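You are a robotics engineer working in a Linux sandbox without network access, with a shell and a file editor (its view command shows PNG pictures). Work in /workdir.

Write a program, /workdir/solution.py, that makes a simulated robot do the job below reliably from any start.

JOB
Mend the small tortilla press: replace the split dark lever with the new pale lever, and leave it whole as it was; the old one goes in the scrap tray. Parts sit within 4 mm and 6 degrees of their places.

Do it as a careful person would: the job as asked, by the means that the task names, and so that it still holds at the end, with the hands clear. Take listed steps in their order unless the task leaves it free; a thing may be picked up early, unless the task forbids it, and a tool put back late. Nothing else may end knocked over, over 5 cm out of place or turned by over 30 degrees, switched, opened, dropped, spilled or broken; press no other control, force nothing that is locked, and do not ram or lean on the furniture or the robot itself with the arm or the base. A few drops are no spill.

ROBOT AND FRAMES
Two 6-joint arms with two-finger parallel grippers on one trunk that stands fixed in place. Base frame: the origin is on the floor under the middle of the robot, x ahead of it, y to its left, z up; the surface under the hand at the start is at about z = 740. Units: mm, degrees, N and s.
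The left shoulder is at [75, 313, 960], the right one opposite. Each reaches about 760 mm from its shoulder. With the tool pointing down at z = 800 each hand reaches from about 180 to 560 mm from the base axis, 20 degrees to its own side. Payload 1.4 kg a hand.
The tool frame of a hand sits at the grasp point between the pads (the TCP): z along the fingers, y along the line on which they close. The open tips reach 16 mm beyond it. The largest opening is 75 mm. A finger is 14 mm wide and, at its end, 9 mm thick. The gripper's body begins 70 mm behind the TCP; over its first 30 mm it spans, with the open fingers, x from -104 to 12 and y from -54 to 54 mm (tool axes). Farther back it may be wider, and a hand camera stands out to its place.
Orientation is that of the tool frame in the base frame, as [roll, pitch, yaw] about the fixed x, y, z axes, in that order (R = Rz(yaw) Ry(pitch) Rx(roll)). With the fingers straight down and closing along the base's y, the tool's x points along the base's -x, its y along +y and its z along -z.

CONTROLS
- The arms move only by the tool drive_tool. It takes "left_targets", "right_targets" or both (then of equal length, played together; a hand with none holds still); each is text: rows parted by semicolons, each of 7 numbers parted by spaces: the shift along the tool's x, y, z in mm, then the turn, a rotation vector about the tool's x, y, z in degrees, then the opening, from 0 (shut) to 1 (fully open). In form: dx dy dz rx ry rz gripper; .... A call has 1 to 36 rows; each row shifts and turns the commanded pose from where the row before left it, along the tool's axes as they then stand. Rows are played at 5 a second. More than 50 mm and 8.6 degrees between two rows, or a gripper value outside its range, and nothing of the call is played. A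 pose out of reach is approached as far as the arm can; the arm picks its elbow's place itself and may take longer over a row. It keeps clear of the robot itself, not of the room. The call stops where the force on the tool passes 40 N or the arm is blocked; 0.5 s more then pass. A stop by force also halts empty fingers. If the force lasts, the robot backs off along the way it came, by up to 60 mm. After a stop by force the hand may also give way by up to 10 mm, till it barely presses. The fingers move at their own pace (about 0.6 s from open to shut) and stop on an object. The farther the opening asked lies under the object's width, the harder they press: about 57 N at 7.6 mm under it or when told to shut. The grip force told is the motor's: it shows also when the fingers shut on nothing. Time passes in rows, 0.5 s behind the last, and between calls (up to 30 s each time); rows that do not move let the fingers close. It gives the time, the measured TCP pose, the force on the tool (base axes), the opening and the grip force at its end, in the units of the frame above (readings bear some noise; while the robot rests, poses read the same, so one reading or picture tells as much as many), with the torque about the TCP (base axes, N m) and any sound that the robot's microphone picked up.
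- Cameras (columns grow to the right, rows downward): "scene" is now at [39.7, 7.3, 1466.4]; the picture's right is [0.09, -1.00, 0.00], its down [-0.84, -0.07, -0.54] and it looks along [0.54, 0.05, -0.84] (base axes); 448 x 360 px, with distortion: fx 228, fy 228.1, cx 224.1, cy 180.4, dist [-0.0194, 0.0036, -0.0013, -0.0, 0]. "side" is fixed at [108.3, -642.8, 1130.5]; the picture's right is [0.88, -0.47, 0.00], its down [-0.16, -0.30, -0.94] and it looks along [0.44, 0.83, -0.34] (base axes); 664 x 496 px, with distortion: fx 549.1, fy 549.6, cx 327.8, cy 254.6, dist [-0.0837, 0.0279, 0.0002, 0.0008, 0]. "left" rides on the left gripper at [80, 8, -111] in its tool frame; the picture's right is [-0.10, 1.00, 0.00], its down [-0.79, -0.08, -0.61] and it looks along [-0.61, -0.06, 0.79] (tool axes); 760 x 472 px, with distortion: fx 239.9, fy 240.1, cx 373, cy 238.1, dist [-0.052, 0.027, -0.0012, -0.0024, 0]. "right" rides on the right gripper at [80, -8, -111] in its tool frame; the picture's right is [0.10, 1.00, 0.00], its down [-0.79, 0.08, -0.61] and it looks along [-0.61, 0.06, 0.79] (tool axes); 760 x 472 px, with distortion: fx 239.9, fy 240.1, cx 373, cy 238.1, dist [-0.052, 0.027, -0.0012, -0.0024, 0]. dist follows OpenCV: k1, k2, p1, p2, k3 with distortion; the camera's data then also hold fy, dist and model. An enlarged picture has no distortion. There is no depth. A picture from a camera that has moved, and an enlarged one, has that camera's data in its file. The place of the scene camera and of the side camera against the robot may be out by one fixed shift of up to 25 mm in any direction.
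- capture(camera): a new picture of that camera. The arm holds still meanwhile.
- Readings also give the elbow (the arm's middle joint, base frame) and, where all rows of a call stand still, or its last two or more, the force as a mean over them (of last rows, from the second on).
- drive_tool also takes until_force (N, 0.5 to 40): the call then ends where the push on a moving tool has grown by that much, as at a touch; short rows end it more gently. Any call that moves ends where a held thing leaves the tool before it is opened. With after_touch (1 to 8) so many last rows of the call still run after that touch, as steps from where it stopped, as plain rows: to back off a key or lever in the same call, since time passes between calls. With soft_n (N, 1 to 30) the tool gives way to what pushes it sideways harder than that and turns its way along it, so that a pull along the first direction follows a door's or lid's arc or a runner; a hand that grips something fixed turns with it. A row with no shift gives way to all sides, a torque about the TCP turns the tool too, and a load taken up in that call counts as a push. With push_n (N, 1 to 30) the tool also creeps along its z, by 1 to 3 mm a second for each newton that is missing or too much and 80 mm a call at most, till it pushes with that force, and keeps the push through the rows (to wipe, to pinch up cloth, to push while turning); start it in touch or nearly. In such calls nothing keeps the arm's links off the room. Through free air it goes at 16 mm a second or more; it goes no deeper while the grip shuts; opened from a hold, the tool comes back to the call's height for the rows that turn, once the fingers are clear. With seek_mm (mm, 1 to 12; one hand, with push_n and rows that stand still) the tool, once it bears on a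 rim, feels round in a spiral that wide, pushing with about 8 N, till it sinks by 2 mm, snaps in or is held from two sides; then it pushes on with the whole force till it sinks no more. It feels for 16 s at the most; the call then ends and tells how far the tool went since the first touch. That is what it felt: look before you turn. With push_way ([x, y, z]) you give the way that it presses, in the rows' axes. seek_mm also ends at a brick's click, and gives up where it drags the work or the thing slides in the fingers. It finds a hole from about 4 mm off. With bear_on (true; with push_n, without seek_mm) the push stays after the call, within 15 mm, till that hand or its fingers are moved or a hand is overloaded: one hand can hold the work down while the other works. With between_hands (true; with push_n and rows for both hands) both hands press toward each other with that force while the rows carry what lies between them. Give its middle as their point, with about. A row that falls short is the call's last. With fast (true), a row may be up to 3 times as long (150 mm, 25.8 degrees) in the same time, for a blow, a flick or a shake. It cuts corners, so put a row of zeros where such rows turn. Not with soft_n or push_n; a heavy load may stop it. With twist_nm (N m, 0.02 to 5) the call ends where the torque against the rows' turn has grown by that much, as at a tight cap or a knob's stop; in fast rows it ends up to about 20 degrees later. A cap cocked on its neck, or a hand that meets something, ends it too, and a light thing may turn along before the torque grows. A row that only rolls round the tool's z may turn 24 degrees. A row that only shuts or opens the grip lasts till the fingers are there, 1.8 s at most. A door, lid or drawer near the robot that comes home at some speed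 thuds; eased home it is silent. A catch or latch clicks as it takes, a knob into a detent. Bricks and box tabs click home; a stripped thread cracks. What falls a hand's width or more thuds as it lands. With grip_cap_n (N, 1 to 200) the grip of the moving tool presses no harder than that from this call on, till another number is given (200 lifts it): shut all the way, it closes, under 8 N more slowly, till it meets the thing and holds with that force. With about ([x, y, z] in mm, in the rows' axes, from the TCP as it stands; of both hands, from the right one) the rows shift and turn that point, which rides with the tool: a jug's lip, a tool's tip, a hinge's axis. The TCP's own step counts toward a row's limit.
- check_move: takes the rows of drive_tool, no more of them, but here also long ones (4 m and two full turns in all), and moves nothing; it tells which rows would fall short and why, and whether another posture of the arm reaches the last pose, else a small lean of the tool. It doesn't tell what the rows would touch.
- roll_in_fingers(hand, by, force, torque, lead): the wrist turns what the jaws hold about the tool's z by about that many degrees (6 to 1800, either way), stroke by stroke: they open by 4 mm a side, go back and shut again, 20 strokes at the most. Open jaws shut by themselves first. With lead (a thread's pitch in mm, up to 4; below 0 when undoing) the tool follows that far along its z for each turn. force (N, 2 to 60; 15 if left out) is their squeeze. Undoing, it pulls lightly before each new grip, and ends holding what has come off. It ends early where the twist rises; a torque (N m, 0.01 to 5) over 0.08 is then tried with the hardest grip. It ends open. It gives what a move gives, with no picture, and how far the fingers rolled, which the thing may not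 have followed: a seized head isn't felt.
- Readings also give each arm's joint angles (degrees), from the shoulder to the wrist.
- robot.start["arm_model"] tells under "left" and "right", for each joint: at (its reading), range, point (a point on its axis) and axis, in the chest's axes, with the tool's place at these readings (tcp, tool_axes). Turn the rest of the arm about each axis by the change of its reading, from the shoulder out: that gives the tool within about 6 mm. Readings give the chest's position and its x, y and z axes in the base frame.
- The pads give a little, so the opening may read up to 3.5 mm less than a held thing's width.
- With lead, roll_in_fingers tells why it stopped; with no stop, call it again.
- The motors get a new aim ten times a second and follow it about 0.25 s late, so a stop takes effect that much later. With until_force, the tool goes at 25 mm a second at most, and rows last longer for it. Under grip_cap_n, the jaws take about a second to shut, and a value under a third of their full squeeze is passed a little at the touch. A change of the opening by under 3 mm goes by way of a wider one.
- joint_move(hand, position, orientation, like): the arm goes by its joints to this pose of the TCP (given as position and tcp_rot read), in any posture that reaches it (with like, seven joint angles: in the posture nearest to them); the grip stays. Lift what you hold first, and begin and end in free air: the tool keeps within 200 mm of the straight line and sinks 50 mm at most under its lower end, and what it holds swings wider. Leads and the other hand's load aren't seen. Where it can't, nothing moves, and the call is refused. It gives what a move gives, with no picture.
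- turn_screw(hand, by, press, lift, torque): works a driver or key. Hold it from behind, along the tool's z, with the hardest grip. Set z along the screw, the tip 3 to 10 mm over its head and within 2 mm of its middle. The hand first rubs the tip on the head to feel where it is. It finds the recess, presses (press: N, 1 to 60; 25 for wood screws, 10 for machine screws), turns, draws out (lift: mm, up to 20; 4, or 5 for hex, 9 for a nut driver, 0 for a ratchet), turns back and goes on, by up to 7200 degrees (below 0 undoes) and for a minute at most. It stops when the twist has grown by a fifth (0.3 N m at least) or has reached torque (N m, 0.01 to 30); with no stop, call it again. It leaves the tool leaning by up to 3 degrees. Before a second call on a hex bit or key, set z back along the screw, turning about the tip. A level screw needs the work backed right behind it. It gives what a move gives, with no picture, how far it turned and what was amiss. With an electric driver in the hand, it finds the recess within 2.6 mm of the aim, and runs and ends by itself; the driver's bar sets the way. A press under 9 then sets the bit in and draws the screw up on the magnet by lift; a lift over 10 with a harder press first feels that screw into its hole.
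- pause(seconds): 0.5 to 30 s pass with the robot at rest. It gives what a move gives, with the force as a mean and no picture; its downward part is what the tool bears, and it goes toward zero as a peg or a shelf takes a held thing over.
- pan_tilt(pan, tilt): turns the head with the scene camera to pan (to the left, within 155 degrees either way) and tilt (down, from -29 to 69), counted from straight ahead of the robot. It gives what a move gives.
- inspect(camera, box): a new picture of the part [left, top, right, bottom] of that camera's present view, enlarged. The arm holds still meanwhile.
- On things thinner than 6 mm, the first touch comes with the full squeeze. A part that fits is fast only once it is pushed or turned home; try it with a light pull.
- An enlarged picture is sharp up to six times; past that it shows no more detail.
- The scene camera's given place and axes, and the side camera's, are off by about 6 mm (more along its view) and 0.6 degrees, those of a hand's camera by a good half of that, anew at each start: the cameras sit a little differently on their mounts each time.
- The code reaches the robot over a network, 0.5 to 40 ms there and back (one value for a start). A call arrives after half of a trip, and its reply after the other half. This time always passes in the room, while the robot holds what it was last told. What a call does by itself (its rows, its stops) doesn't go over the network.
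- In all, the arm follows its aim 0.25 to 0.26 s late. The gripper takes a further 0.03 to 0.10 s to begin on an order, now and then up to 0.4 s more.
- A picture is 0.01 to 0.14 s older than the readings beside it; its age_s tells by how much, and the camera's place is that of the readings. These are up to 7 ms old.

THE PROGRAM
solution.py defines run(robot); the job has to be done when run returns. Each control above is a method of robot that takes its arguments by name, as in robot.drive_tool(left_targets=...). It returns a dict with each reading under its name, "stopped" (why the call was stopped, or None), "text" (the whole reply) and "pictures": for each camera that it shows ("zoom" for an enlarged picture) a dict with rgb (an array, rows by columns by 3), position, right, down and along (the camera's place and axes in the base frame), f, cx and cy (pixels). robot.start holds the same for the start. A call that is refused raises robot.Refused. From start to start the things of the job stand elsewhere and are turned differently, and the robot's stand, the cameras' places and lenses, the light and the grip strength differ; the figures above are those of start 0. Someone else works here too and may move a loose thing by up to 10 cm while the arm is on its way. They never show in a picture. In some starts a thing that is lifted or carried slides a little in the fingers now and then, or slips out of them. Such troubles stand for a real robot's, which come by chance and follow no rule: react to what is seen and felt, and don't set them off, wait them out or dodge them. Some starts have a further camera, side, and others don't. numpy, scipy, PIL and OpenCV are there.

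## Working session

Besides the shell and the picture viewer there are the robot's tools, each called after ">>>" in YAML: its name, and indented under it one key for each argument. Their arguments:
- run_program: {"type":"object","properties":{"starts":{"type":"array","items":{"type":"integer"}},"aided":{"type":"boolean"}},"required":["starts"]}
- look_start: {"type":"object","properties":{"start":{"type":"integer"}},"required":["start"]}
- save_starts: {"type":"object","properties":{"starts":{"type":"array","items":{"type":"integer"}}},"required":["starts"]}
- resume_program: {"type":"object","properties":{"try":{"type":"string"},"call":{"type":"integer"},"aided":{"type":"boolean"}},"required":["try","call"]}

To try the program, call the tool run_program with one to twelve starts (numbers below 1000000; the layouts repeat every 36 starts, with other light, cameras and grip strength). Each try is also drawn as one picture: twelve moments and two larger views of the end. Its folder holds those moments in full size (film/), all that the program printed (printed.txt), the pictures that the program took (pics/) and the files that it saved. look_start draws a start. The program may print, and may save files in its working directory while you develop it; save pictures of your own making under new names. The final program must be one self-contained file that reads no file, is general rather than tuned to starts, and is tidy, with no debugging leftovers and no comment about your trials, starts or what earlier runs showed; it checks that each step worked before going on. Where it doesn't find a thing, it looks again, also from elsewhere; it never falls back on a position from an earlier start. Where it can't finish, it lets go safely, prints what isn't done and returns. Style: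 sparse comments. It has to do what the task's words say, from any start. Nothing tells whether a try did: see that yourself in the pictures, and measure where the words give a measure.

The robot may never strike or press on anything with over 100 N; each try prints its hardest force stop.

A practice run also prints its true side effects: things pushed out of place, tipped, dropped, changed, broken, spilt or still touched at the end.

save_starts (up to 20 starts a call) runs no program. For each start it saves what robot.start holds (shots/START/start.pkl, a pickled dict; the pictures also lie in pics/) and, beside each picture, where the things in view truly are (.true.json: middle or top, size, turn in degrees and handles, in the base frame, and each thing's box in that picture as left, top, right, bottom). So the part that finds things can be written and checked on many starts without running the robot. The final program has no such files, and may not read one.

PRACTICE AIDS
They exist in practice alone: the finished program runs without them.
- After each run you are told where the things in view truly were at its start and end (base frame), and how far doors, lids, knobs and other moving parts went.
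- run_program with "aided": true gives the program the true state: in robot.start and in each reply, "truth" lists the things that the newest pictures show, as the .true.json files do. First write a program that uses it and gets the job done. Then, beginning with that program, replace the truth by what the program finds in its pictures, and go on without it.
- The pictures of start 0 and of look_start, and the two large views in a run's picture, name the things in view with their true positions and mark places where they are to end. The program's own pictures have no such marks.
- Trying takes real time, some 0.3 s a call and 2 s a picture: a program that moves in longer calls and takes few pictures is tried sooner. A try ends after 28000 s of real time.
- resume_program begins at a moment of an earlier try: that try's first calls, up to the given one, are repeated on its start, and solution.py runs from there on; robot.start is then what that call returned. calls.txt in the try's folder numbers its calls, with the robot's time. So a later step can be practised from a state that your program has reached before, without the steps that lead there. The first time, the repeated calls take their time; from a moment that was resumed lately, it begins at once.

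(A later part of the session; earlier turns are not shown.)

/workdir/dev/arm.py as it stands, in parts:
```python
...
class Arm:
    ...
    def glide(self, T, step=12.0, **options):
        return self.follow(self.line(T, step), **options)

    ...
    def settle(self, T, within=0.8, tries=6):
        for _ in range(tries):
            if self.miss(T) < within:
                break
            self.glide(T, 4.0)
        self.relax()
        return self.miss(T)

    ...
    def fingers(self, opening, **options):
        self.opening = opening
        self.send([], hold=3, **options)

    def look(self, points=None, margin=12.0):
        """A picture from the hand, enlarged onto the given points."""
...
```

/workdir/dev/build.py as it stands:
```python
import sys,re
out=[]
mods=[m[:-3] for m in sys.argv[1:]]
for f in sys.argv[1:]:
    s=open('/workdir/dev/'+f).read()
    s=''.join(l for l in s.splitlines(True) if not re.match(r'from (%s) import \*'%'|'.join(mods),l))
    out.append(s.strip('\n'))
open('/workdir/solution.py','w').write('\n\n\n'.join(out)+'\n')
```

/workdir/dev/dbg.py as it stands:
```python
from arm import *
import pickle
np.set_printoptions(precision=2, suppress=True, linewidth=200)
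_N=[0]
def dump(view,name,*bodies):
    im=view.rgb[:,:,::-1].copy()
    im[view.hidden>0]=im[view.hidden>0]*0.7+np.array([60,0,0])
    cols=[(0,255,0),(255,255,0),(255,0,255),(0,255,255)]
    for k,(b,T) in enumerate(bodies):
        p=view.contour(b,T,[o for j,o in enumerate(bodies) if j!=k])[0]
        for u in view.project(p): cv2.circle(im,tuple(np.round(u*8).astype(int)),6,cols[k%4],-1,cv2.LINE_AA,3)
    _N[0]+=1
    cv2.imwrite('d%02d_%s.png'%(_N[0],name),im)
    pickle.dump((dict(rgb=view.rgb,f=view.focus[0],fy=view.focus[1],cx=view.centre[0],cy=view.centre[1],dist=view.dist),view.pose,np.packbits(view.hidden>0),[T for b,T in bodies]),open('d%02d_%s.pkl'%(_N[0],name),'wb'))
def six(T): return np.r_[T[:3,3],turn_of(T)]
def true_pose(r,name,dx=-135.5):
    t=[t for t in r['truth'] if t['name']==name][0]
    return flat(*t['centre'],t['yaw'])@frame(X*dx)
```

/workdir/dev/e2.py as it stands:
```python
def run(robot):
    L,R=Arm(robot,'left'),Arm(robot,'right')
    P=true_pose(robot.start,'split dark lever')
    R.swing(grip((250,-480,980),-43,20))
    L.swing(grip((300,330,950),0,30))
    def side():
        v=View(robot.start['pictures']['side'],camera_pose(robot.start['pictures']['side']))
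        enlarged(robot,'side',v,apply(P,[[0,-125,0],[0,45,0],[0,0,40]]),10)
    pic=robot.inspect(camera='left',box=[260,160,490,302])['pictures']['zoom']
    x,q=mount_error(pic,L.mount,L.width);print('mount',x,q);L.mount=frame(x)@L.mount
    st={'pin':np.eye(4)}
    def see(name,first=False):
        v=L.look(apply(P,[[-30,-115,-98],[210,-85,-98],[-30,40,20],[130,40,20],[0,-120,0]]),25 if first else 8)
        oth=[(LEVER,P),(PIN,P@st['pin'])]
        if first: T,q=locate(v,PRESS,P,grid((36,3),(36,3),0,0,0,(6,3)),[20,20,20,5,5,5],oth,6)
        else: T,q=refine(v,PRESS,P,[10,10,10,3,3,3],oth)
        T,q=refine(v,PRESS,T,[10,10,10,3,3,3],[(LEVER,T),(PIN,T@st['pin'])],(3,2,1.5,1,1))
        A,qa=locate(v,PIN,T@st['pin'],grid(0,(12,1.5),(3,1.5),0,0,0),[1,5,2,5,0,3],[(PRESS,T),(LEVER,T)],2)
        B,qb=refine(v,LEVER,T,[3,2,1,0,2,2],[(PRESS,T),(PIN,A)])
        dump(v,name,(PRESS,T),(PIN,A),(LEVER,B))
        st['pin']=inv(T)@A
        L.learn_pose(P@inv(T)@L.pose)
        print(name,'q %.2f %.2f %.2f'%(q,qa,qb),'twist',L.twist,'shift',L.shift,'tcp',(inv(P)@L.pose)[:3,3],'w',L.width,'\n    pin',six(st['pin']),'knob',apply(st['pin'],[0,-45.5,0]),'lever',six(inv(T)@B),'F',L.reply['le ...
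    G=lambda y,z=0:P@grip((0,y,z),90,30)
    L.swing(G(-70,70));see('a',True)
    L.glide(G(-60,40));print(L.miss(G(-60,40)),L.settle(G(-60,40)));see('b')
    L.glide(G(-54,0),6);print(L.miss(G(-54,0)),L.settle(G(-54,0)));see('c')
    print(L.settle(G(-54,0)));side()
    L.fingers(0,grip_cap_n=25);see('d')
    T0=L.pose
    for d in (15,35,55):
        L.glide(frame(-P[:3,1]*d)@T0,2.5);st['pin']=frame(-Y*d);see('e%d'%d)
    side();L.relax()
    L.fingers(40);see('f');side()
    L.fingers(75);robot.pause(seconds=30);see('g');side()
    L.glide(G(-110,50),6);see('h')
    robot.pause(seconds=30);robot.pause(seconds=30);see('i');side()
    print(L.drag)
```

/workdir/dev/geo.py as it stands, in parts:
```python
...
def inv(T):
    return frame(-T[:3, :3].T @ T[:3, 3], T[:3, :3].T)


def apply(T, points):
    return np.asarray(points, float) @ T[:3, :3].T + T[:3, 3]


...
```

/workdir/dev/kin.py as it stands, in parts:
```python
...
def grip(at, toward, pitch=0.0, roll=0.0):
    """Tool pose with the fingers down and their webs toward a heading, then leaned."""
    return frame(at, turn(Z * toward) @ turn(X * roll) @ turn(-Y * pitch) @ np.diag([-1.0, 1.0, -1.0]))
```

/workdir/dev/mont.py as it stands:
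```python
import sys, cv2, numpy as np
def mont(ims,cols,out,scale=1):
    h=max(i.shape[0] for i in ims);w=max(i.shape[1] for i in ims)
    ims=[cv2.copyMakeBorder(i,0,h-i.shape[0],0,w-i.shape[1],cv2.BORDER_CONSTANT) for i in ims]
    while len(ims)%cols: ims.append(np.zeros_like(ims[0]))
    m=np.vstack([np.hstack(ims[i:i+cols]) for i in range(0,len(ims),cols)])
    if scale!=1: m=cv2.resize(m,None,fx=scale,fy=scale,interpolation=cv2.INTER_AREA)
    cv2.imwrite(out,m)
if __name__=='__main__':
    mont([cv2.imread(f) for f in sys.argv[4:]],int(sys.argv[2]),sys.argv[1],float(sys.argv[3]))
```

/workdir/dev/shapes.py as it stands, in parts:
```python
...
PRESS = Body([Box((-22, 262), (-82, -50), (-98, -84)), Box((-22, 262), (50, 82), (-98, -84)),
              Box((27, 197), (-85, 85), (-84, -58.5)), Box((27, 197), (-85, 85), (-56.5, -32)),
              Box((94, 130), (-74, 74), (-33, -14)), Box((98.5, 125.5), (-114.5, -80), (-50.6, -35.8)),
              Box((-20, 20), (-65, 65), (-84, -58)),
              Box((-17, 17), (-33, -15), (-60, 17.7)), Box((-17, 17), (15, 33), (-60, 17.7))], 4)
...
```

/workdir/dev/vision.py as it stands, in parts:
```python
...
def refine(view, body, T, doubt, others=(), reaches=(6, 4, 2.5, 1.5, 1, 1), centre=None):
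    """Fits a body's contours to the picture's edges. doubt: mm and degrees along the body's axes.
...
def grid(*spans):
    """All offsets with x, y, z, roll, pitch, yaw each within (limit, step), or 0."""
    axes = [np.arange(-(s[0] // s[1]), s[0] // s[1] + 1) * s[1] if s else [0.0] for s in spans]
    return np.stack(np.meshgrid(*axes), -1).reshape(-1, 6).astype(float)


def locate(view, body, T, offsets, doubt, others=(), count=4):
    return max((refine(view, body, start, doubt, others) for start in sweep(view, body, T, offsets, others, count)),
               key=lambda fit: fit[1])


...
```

View /tmp/a.png

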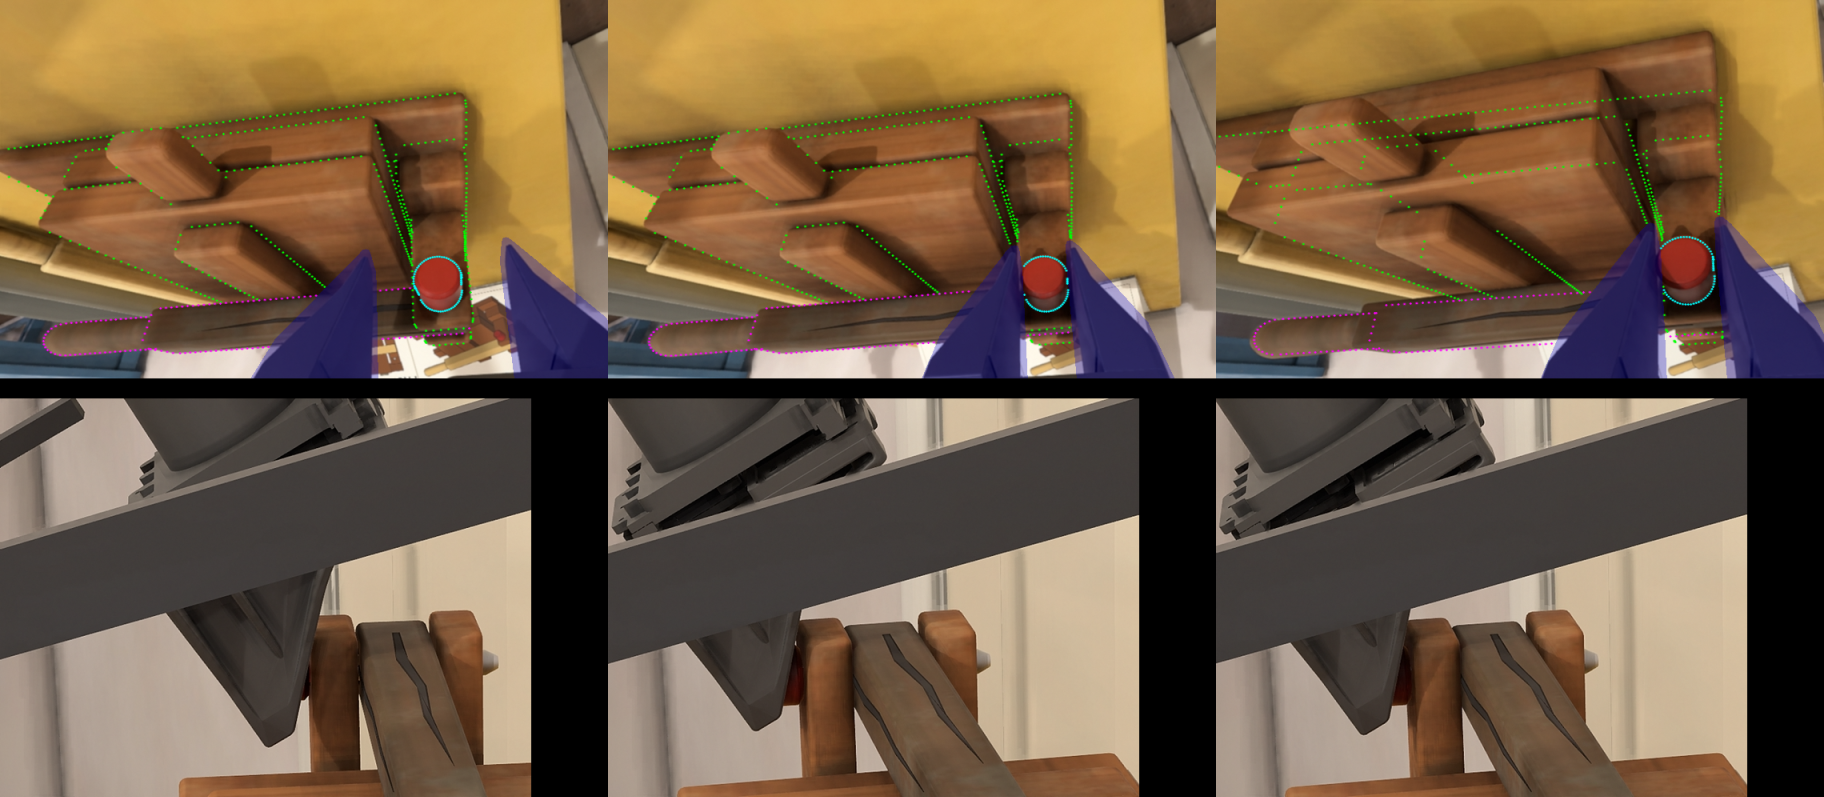

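```bash
cd /workdir/dev; python3 - <<'E'
s=open('e2.py').read()
s=s.replace("P@grip((0,y,z),90,30)","P@grip((0,y,z),90,40)").replace("G(-54,0)","G(-57,0)").replace("(250,-480,980),-43,20","(330,-380,1000),-20,30")
s=s.replace("refine(v,PRESS,P,[10,10,10,3,3,3],oth)","locate(v,PRESS,P,grid((12,3),(12,3),0,0,0,(2,2)),[10,10,10,3,3,3],oth,3)")
s=s.replace("""'knob',apply(st['pin'],[0,-45.5,0]),""","")
s=s.replace("""    L.glide(G(-110,50),6);see('h')
""","""    L.glide(G(-110,50),6);L.glide(P@grip((0,-40,80),90,10));see('h')
""")
open('e2.py','w').write(s)
E
python3 build.py geo.py kin.py shapes.py vision.py arm.py dbg.py e2.py
cat > sides.py <<'E'
import sys,cv2,glob
print(' '.join([f for f in sorted(glob.glob(sys.argv[1]+'/pics/*zoom.png')) if cv2.imread(f).shape[1]==664]))
E
```

```text
(no output)
```

>>> run_program:
  starts: [0]
  aided: true

```text
start 0: the program ran to its end; ended at 149 s after 51 calls; force stops 0; side effects: none; picture: runs/007_start0/film.png
truly, at the start (base frame, mm): small tortilla press middle [483.0, 148.0, 798.0], turned -110.0 degrees; new pale lever middle [479.0, -69.0, 754.0], turned -178.0 degrees; red-knobbed pivot pin middle [517.0, 264.0, 838.0], turned -111.0 degrees; split dark lever middle [477.0, 134.0, 838.0], turned -110.0 degrees; mend tray top [462.0, -200.0, 744.0], turned -90.0 degrees; scrap tray middle [462.0, -200.0, 757.0], turned -90.0 degrees; small tortilla press lid middle [484.0, 157.0, 797.0], turned to -0.0 degrees (shut 0.0, open 105.0)
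truly, at the end (base frame, mm): small tortilla press middle [442.0, 170.0, 798.0], turned -98.0 degrees; new pale lever middle [479.0, -69.0, 754.0], turned -178.0 degrees; red-knobbed pivot pin middle [451.0, 290.0, 838.0], turned -98.0 degrees; split dark lever middle [440.0, 154.0, 838.0], turned -98.0 degrees; mend tray top [462.0, -200.0, 744.0], turned -90.0 degrees; small tortilla press lid middle [441.0, 178.0, 797.0], turned to -0.0 degrees (shut 0.0, open 105.0); scrap tray middle [462.0, -200.0, 757.0], turned -90.0 degrees; leaflet middle [825.0, 93.0, 873.0], turned -90.0 degrees
truly, parts that move: small tortilla press lid turns from 0 (shut) to 105 (open) degrees: -0 at the start, -0 to -0 on the way, -0 at the end
 -77.1   68.6 ] w 74.9 
    pin [-0.06  0.75 -1.32 -1.03  0.   -0.05] lever [ 0.17  0.88 -0.58 -0.   -0.28 -0.2 ] F [-6.9, -0.3, -1.1]
3.1461699668194543 0.6899976341228387
b q 0.75 0.92 0.74 twist [-0.27  0.04 -4.84] shift [-3.05  2.6   0.74] tcp [  1.67 -58.02  40.21] w 74.9 
    pin [-0.11  0.   -1.29 -1.49  0.    0.04] lever [ 0.03  0.6  -0.54 -0.   -0.24 -0.1 ] F [1.1, -0.6, 0.7]
2.4953093153915136 1.295892887507488
c q 0.78 0.83 0.81 twist [-0.39 -0.13 -4.9 ] shift [-3.81  2.64  0.77] tcp [  0.4  -58.18  -0.53] w 74.9 
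    pin [-0.04 -4.76 -0.82 -2.49 -0.   -0.27] lever [ 0.36  0.71  0.42 -0.    0.04 -0.1 ] F [-0.5, -0.4, -0.1]
1.4603411473841545
d q 0.78 0.89 0.81 twist [-0.44 -0.14 -4.97] shift [-3.67  3.75  0.74] tcp [ -0.04 -57.6   -0.56] w 29.7 
    pin [-0.19 -4.83 -0.66 -2.55  0.01  0.26] lever [ 0.28  0.96  0.16 -0.   -0.01 -0.18] F [-1.4, 0.8, 0.1]
e15 q 0.80 0.84 0.82 twist [ 0.29 -0.11 -4.2 ] shift [2.11 1.75 0.36] tcp [ -0.78 -57.31  -1.15] w 29.7 
    pin [-0.25 -5.08  0.   -1.6   0.   -0.  ] lever [ 0.26  0.86  0.39 -0.    0.03 -0.15] F [12.5, -3.2, -5.7]
e35 q 0.41 0.81 0.43 twist [ 3.32 -0.32 -1.3 ] shift [18.16  5.85 -1.08] tcp [ -2.08 -72.44  -2.16] w 29.8 
    pin [ -0.08 -20.62  -1.31  -1.49   0.    -0.83] lever [ 0.2   0.25 -0.51 -0.    0.09 -0.29] F [11.3, -2.1, 0.5]
e55 q 0.39 0.71 0.47 twist [ 4.49 -1.95  0.07] shift [24.49  9.36 -3.84] tcp [  -0.97 -101.46   -2.42] w 29.5 
    pin [ -0.08 -46.59  -1.73  -1.19   0.     1.15] lever [ 0.1  -0.52 -2.42 -0.   -0.82  0.19] F [9.7, -3.3, -0.6]
f q 0.42 0.84 0.33 twist [ 5.19 -1.38  1.61] shift [29.95  9.01 -1.67] tcp [ -1.   -97.26  -1.25] w 39.9 
    pin [ -0.42 -42.14  -0.9   -1.24   0.     1.22] lever [-1.11 -0.13  0.29 -0.    0.3  -0.04] F [0.0, -0.4, -2.7]
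g q 0.39 0.72 0.26 twist [ 7.59 -0.39  4.24] shift [30.74 19.23  1.55] tcp [  -6.08 -103.32    0.62] w 74.8 
    pin [ -0.42 -36.49  -2.06  -0.56   0.01   1.24] lever [ 1.    0.27  1.27  0.    0.45 -0.12] F [0.6, -0.7, -1.7]
h q 0.25 0.37 0.17 twist [6.61 0.1  6.25] shift [44.79  8.96  2.45] tcp [  1.5  -26.23  80.22] w 74.8 
    pin [ -0.63 -23.99  -0.61   0.67   0.02   1.63] lever [-0.09  1.22  0.82  0.    0.34 -0.44] F [-10.0, 2.9, -2.9]
i q 0.21 0.72 0.26 twist [ 6.58 -0.06  7.3 ] shift [55.05 -7.67  3.27] tcp [ 12.68 -10.58  81.03] w 74.8 
    pin [ -0.68 -13.51  -3.58  -1.55  -0.02   3.3 ] lever [ 0.6  -0.02  1.25 -0.    0.64 -0.5 ] F [-10.0, 2.9, -2.9]
[[1.73 1.01 0.89 0.92 0.93 1.85]
 [0.75 1.67 0.87 0.71 0.79 0.72]]
```

```bash
cd /workdir/runs/007_start0; head -8 printed.txt; python3 ../../dev/mont.py /tmp/a.png 3 0.7 $(python3 ../../dev/sides.py .) d10_h.png
```

```text
mount [ 3.3   0.79 -6.45] 0.799029002385847
a q 0.78 0.91 0.80 twist [-0.42  0.01 -5.18] shift [-3.86  4.59  0.73] tcp [ -0.83 -77.1   68.6 ] w 74.9 
    pin [-0.06  0.75 -1.32 -1.03  0.   -0.05] lever [ 0.17  0.88 -0.58 -0.   -0.28 -0.2 ] F [-6.9, -0.3, -1.1]
3.1461699668194543 0.6899976341228387
b q 0.75 0.92 0.74 twist [-0.27  0.04 -4.84] shift [-3.05  2.6   0.74] tcp [  1.67 -58.02  40.21] w 74.9 
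    pin [-0.11  0.   -1.29 -1.49  0.    0.04] lever [ 0.03  0.6  -0.54 -0.   -0.24 -0.1 ] F [1.1, -0.6, 0.7]
2.4953093153915136 1.295892887507488
c q 0.78 0.83 0.81 twist [-0.39 -0.13 -4.9 ] shift [-3.81  2.64  0.77] tcp [  0.4  -58.18  -0.53] w 74.9 
```

View /tmp/a.png

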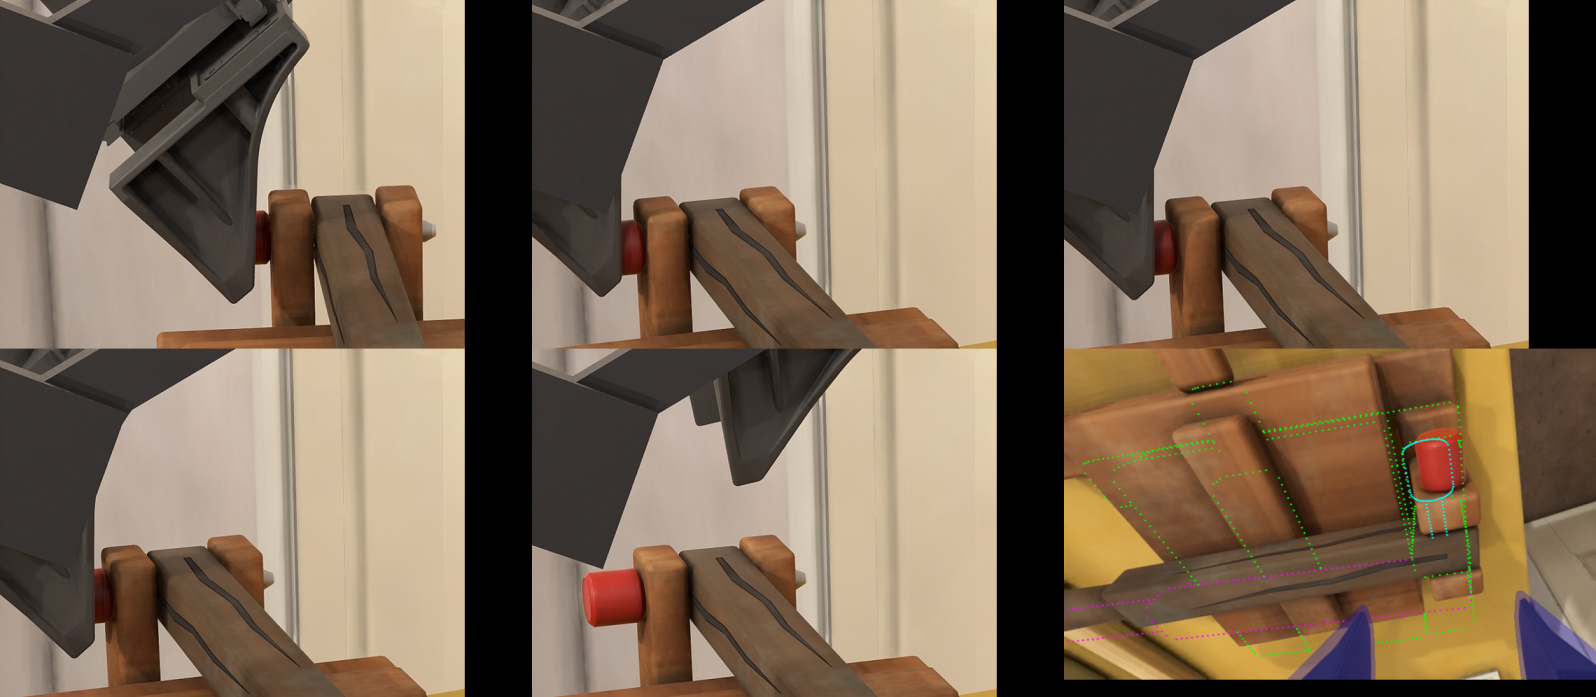

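```bash
cd /workdir/dev; python3 - <<'E'
s=open('e2.py').read()
s=s[:s.index("    L.glide(G(-57,0),6)")]
s=s.replace("(330,-380,1000),-20,30","(300,-200,1000),20,30")
s+='''
    for y,z in ((-72,0),(-66,0),(-62,0),(-57,6),(-57,0)):
        L.glide(G(y,z),6);L.settle(G(y,z))
        L.fingers(0,grip_cap_n=25);print(y,z,L.width,L.reply['left_gripper_force'],(inv(P)@L.pose)[:3,3])
        L.look(apply(P,[[-25,-57,0],[25,-57,0]]),8)
        L.fingers(0,grip_cap_n=200);print('   ',L.width,L.reply['left_gripper_force'])
        L.fingers(60)
'''
open('e3.py','w').write(s)
E
python3 build.py geo.py kin.py shapes.py vision.py arm.py dbg.py e3.py
```

```text
(no output)
```

>>> run_program:
  starts: [0]
  aided: true

```text
start 0: the program ran to its end; ended at 80 s after 65 calls; force stops 0; side effects: none; picture: runs/008_start0/film.png
truly, at the start (base frame, mm): small tortilla press middle [483.0, 148.0, 798.0], turned -110.0 degrees; new pale lever middle [479.0, -69.0, 754.0], turned -178.0 degrees; red-knobbed pivot pin middle [517.0, 264.0, 838.0], turned -111.0 degrees; split dark lever middle [477.0, 134.0, 838.0], turned -110.0 degrees; mend tray top [462.0, -200.0, 744.0], turned -90.0 degrees; scrap tray middle [462.0, -200.0, 757.0], turned -90.0 degrees; small tortilla press lid middle [484.0, 157.0, 797.0], turned to -0.0 degrees (shut 0.0, open 105.0)
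truly, at the end (base frame, mm): small tortilla press middle [483.0, 148.0, 798.0], turned -111.0 degrees; new pale lever middle [479.0, -69.0, 754.0], turned -178.0 degrees; red-knobbed pivot pin middle [518.0, 264.0, 838.0], turned -110.0 degrees; split dark lever middle [478.0, 134.0, 838.0], turned -111.0 degrees; mend tray top [462.0, -200.0, 744.0], turned -90.0 degrees; small tortilla press lid middle [484.0, 157.0, 797.0], turned to -0.0 degrees (shut 0.0, open 105.0); scrap tray middle [462.0, -200.0, 757.0], turned -90.0 degrees; leaflet middle [825.0, 93.0, 873.0], turned -90.0 degrees
truly, parts that move: small tortilla press lid turns from 0 (shut) to 105 (open) degrees: -0 at the start, -0 to -0 on the way, -0 at the end
mount [ 3.32  0.78 -6.45] 0.8276923535222845
a q 0.77 0.92 0.79 twist [-0.43 -0.05 -5.17] shift [-3.99  4.59  0.73] tcp [ -0.64 -77.86  68.16] w 74.9 
    pin [-0.08  0.91 -1.28 -0.93  0.   -0.05] lever [ 0.14  0.99 -0.55 -0.   -0.26 -0.21] F [-7.3, -0.4, -1.2]
3.324058031542615 0.9570999209260141
b q 0.75 0.92 0.76 twist [-0.29  0.05 -4.89] shift [-3.18  3.33  0.92] tcp [  1.95 -58.74  40.28] w 74.9 
    pin [-0.13  0.04 -1.27 -1.48  0.    0.05] lever [-0.07  0.62 -0.45 -0.   -0.2  -0.09] F [-1.1, -0.5, 0.6]
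-72 0 0.0 42.8 [ -1.61 -74.04   1.77]
    0.0 43.1
-66 0 17.0 22.0 [  1.13 -67.01  -2.12]
    7.6 41.6
-62 0 22.2 21.3 [  0.72 -63.21  -1.12]
    21.8 55.0
-57 6 22.5 22.0 [  0.17 -57.04   5.67]
    21.8 54.6
-57 0 29.8 22.5 [ -0.23 -57.71  -1.63]
    29.8 55.9
```

```bash
cd /workdir/runs/008_start0; python3 ../../dev/mont.py /tmp/a.png 3 0.6 $(ls pics/*zoom.png | tail -5)
```

```text
(no output)
```

View /tmp/a.png

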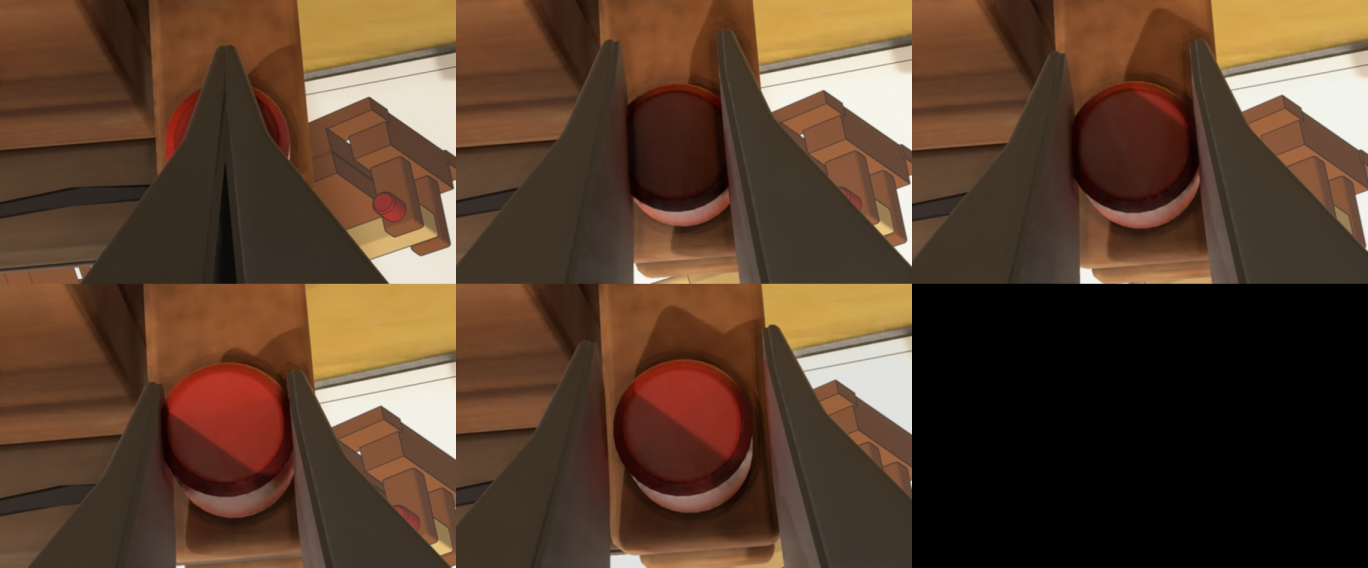

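```bash
cd /workdir/dev; python3 - <<'E'
s=open('e2.py').read()
s=s.replace("P@grip((0,y,z),90,40)","P@grip((0,y,z),90,45)").replace("G(-57,0)","G(-57,5)").replace("(330,-380,1000),-20,30","(300,-200,1000),20,30")
s=s.replace("    print(L.drag)\n","").replace("robot.pause(seconds=30);robot.pause(seconds=30);see('i')","robot.pause(seconds=30);robot.pause(seconds=30)").replace("'twist',L.twist,'shift',L.shift,","'sh',L.shift.round(1),").replace("'\\n    pin',six(st['pin']),'lever',six(inv(T)@B),","'pin',six(st['pin'])[1:4].round(1),'lev',six(inv(T)@B)[[0,2,4]].round(1),")
open('e2.py','w').write(s)
E
python3 build.py geo.py kin.py shapes.py vision.py arm.py dbg.py e2.py
```

```text
(no output)
```

>>> run_program:
  starts: [0]
  aided: true

```text
start 0: the program ran to its end; ended at 142 s after 48 calls; force stops 0; side effects: none; picture: runs/009_start0/film.png
truly, at the start (base frame, mm): small tortilla press middle [483.0, 148.0, 798.0], turned -110.0 degrees; new pale lever middle [479.0, -69.0, 754.0], turned -178.0 degrees; red-knobbed pivot pin middle [517.0, 264.0, 838.0], turned -111.0 degrees; split dark lever middle [477.0, 134.0, 838.0], turned -110.0 degrees; mend tray top [462.0, -200.0, 744.0], turned -90.0 degrees; scrap tray middle [462.0, -200.0, 757.0], turned -90.0 degrees; small tortilla press lid middle [484.0, 157.0, 797.0], turned to -0.0 degrees (shut 0.0, open 105.0)
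truly, at the end (base frame, mm): small tortilla press middle [483.0, 148.0, 798.0], turned -110.0 degrees; new pale lever middle [479.0, -69.0, 754.0], turned -178.0 degrees; red-knobbed pivot pin middle [465.0, 283.0, 835.0], turned -111.0 degrees; split dark lever middle [477.0, 134.0, 838.0], turned -110.0 degrees; mend tray top [462.0, -200.0, 744.0], turned -90.0 degrees; small tortilla press lid middle [484.0, 157.0, 797.0], turned to -0.0 degrees (shut 0.0, open 105.0); scrap tray middle [462.0, -200.0, 757.0], turned -90.0 degrees; leaflet middle [825.0, 93.0, 873.0], turned -90.0 degrees
truly, parts that move: small tortilla press lid turns from 0 (shut) to 105 (open) degrees: -0 at the start, -0 to -0 on the way, -0 at the end
mount [ 3.31  0.78 -6.45] 0.8089332722140183
a q 0.74 0.91 0.78 sh [-3.2  3.9  1.1] tcp [  0.07 -77.09  68.04] w 74.9 pin [-0.2 -0.4 -0.5] lev [-0.1 -0.7 -0.3] F [-6.9, -0.4, -0.9]
2.7269064473266713 0.9197609322464391
b q 0.76 0.92 0.77 sh [-3.8  1.8  0.3] tcp [  1.97 -59.4   38.94] w 74.9 pin [-1.7 -0.7 -1.5] lev [0.2 0.2 0.1] F [1.8, -0.4, -0.6]
0.5087143168056615 0.8759535712983634
c q 0.79 0.82 0.82 sh [-3.9  2.1  0.9] tcp [  0.01 -56.79   6.37] w 74.9 pin [-5.9 -0.7 -2.5] lev [0.4 0.4 0.1] F [-1.3, 0.6, -1.0]
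0.6952242565748981
d q 0.83 0.58 0.84 sh [-2.9  2.2  0.6] tcp [ -0.28 -57.03   4.27] w 22.7 pin [-2.5 -3.6 -4.5] lev [0.3 0.1 0. ] F [0.3, -0.9, 0.0]
e15 q 0.79 0.67 0.82 sh [-2.3  2.1  0.4] tcp [ -0.12 -70.06   4.56] w 22.7 pin [-2.7 -3.2 -0.4] lev [ 0.1  0.  -0. ] F [7.7, -0.1, -2.6]
e35 q 0.81 0.99 0.75 sh [-3.2  1.3  0.6] tcp [  0.16 -91.31   4.43] w 22.7 pin [-36.3   0.6   0.1] lev [0.2 0.4 0.1] F [7.4, -0.8, -3.7]
e55 q 0.80 0.75 0.70 sh [-3.3  0.8  1.5] tcp [  -0.39 -112.11    4.69] w 22.7 pin [-55.4  -0.9  -1.4] lev [0.1 0.3 0. ] F [5.8, -1.1, -2.6]
f q 0.79 0.77 0.70 sh [-3.8  0.8  1.6] tcp [  -0.49 -112.2     4.65] w 39.9 pin [-58.3  -3.8   2.3] lev [0.1 0.2 0. ] F [-1.9, -1.3, 1.0]
g q 0.77 0.75 0.74 sh [-3.5  1.4  2.1] tcp [  -1.16 -111.84    5.18] w 74.8 pin [-58.9  -3.3   2.6] lev [0.1 0.5 0.1] F [-1.1, -0.8, 0.3]
h q 0.82 0.66 0.84 sh [-1.6  5.2  1.5] tcp [ -2.37 -39.28  77.79] w 74.8 pin [-53.8  -5.3   7.7] lev [-0.   0.2 -0. ] F [-12.3, 1.4, -3.4]
```

```bash
cd /workdir/runs/009_start0; python3 ../../dev/mont.py /tmp/a.png 3 0.7 $(python3 ../../dev/sides.py .) d10_h.png
```

```text
(no output)
```

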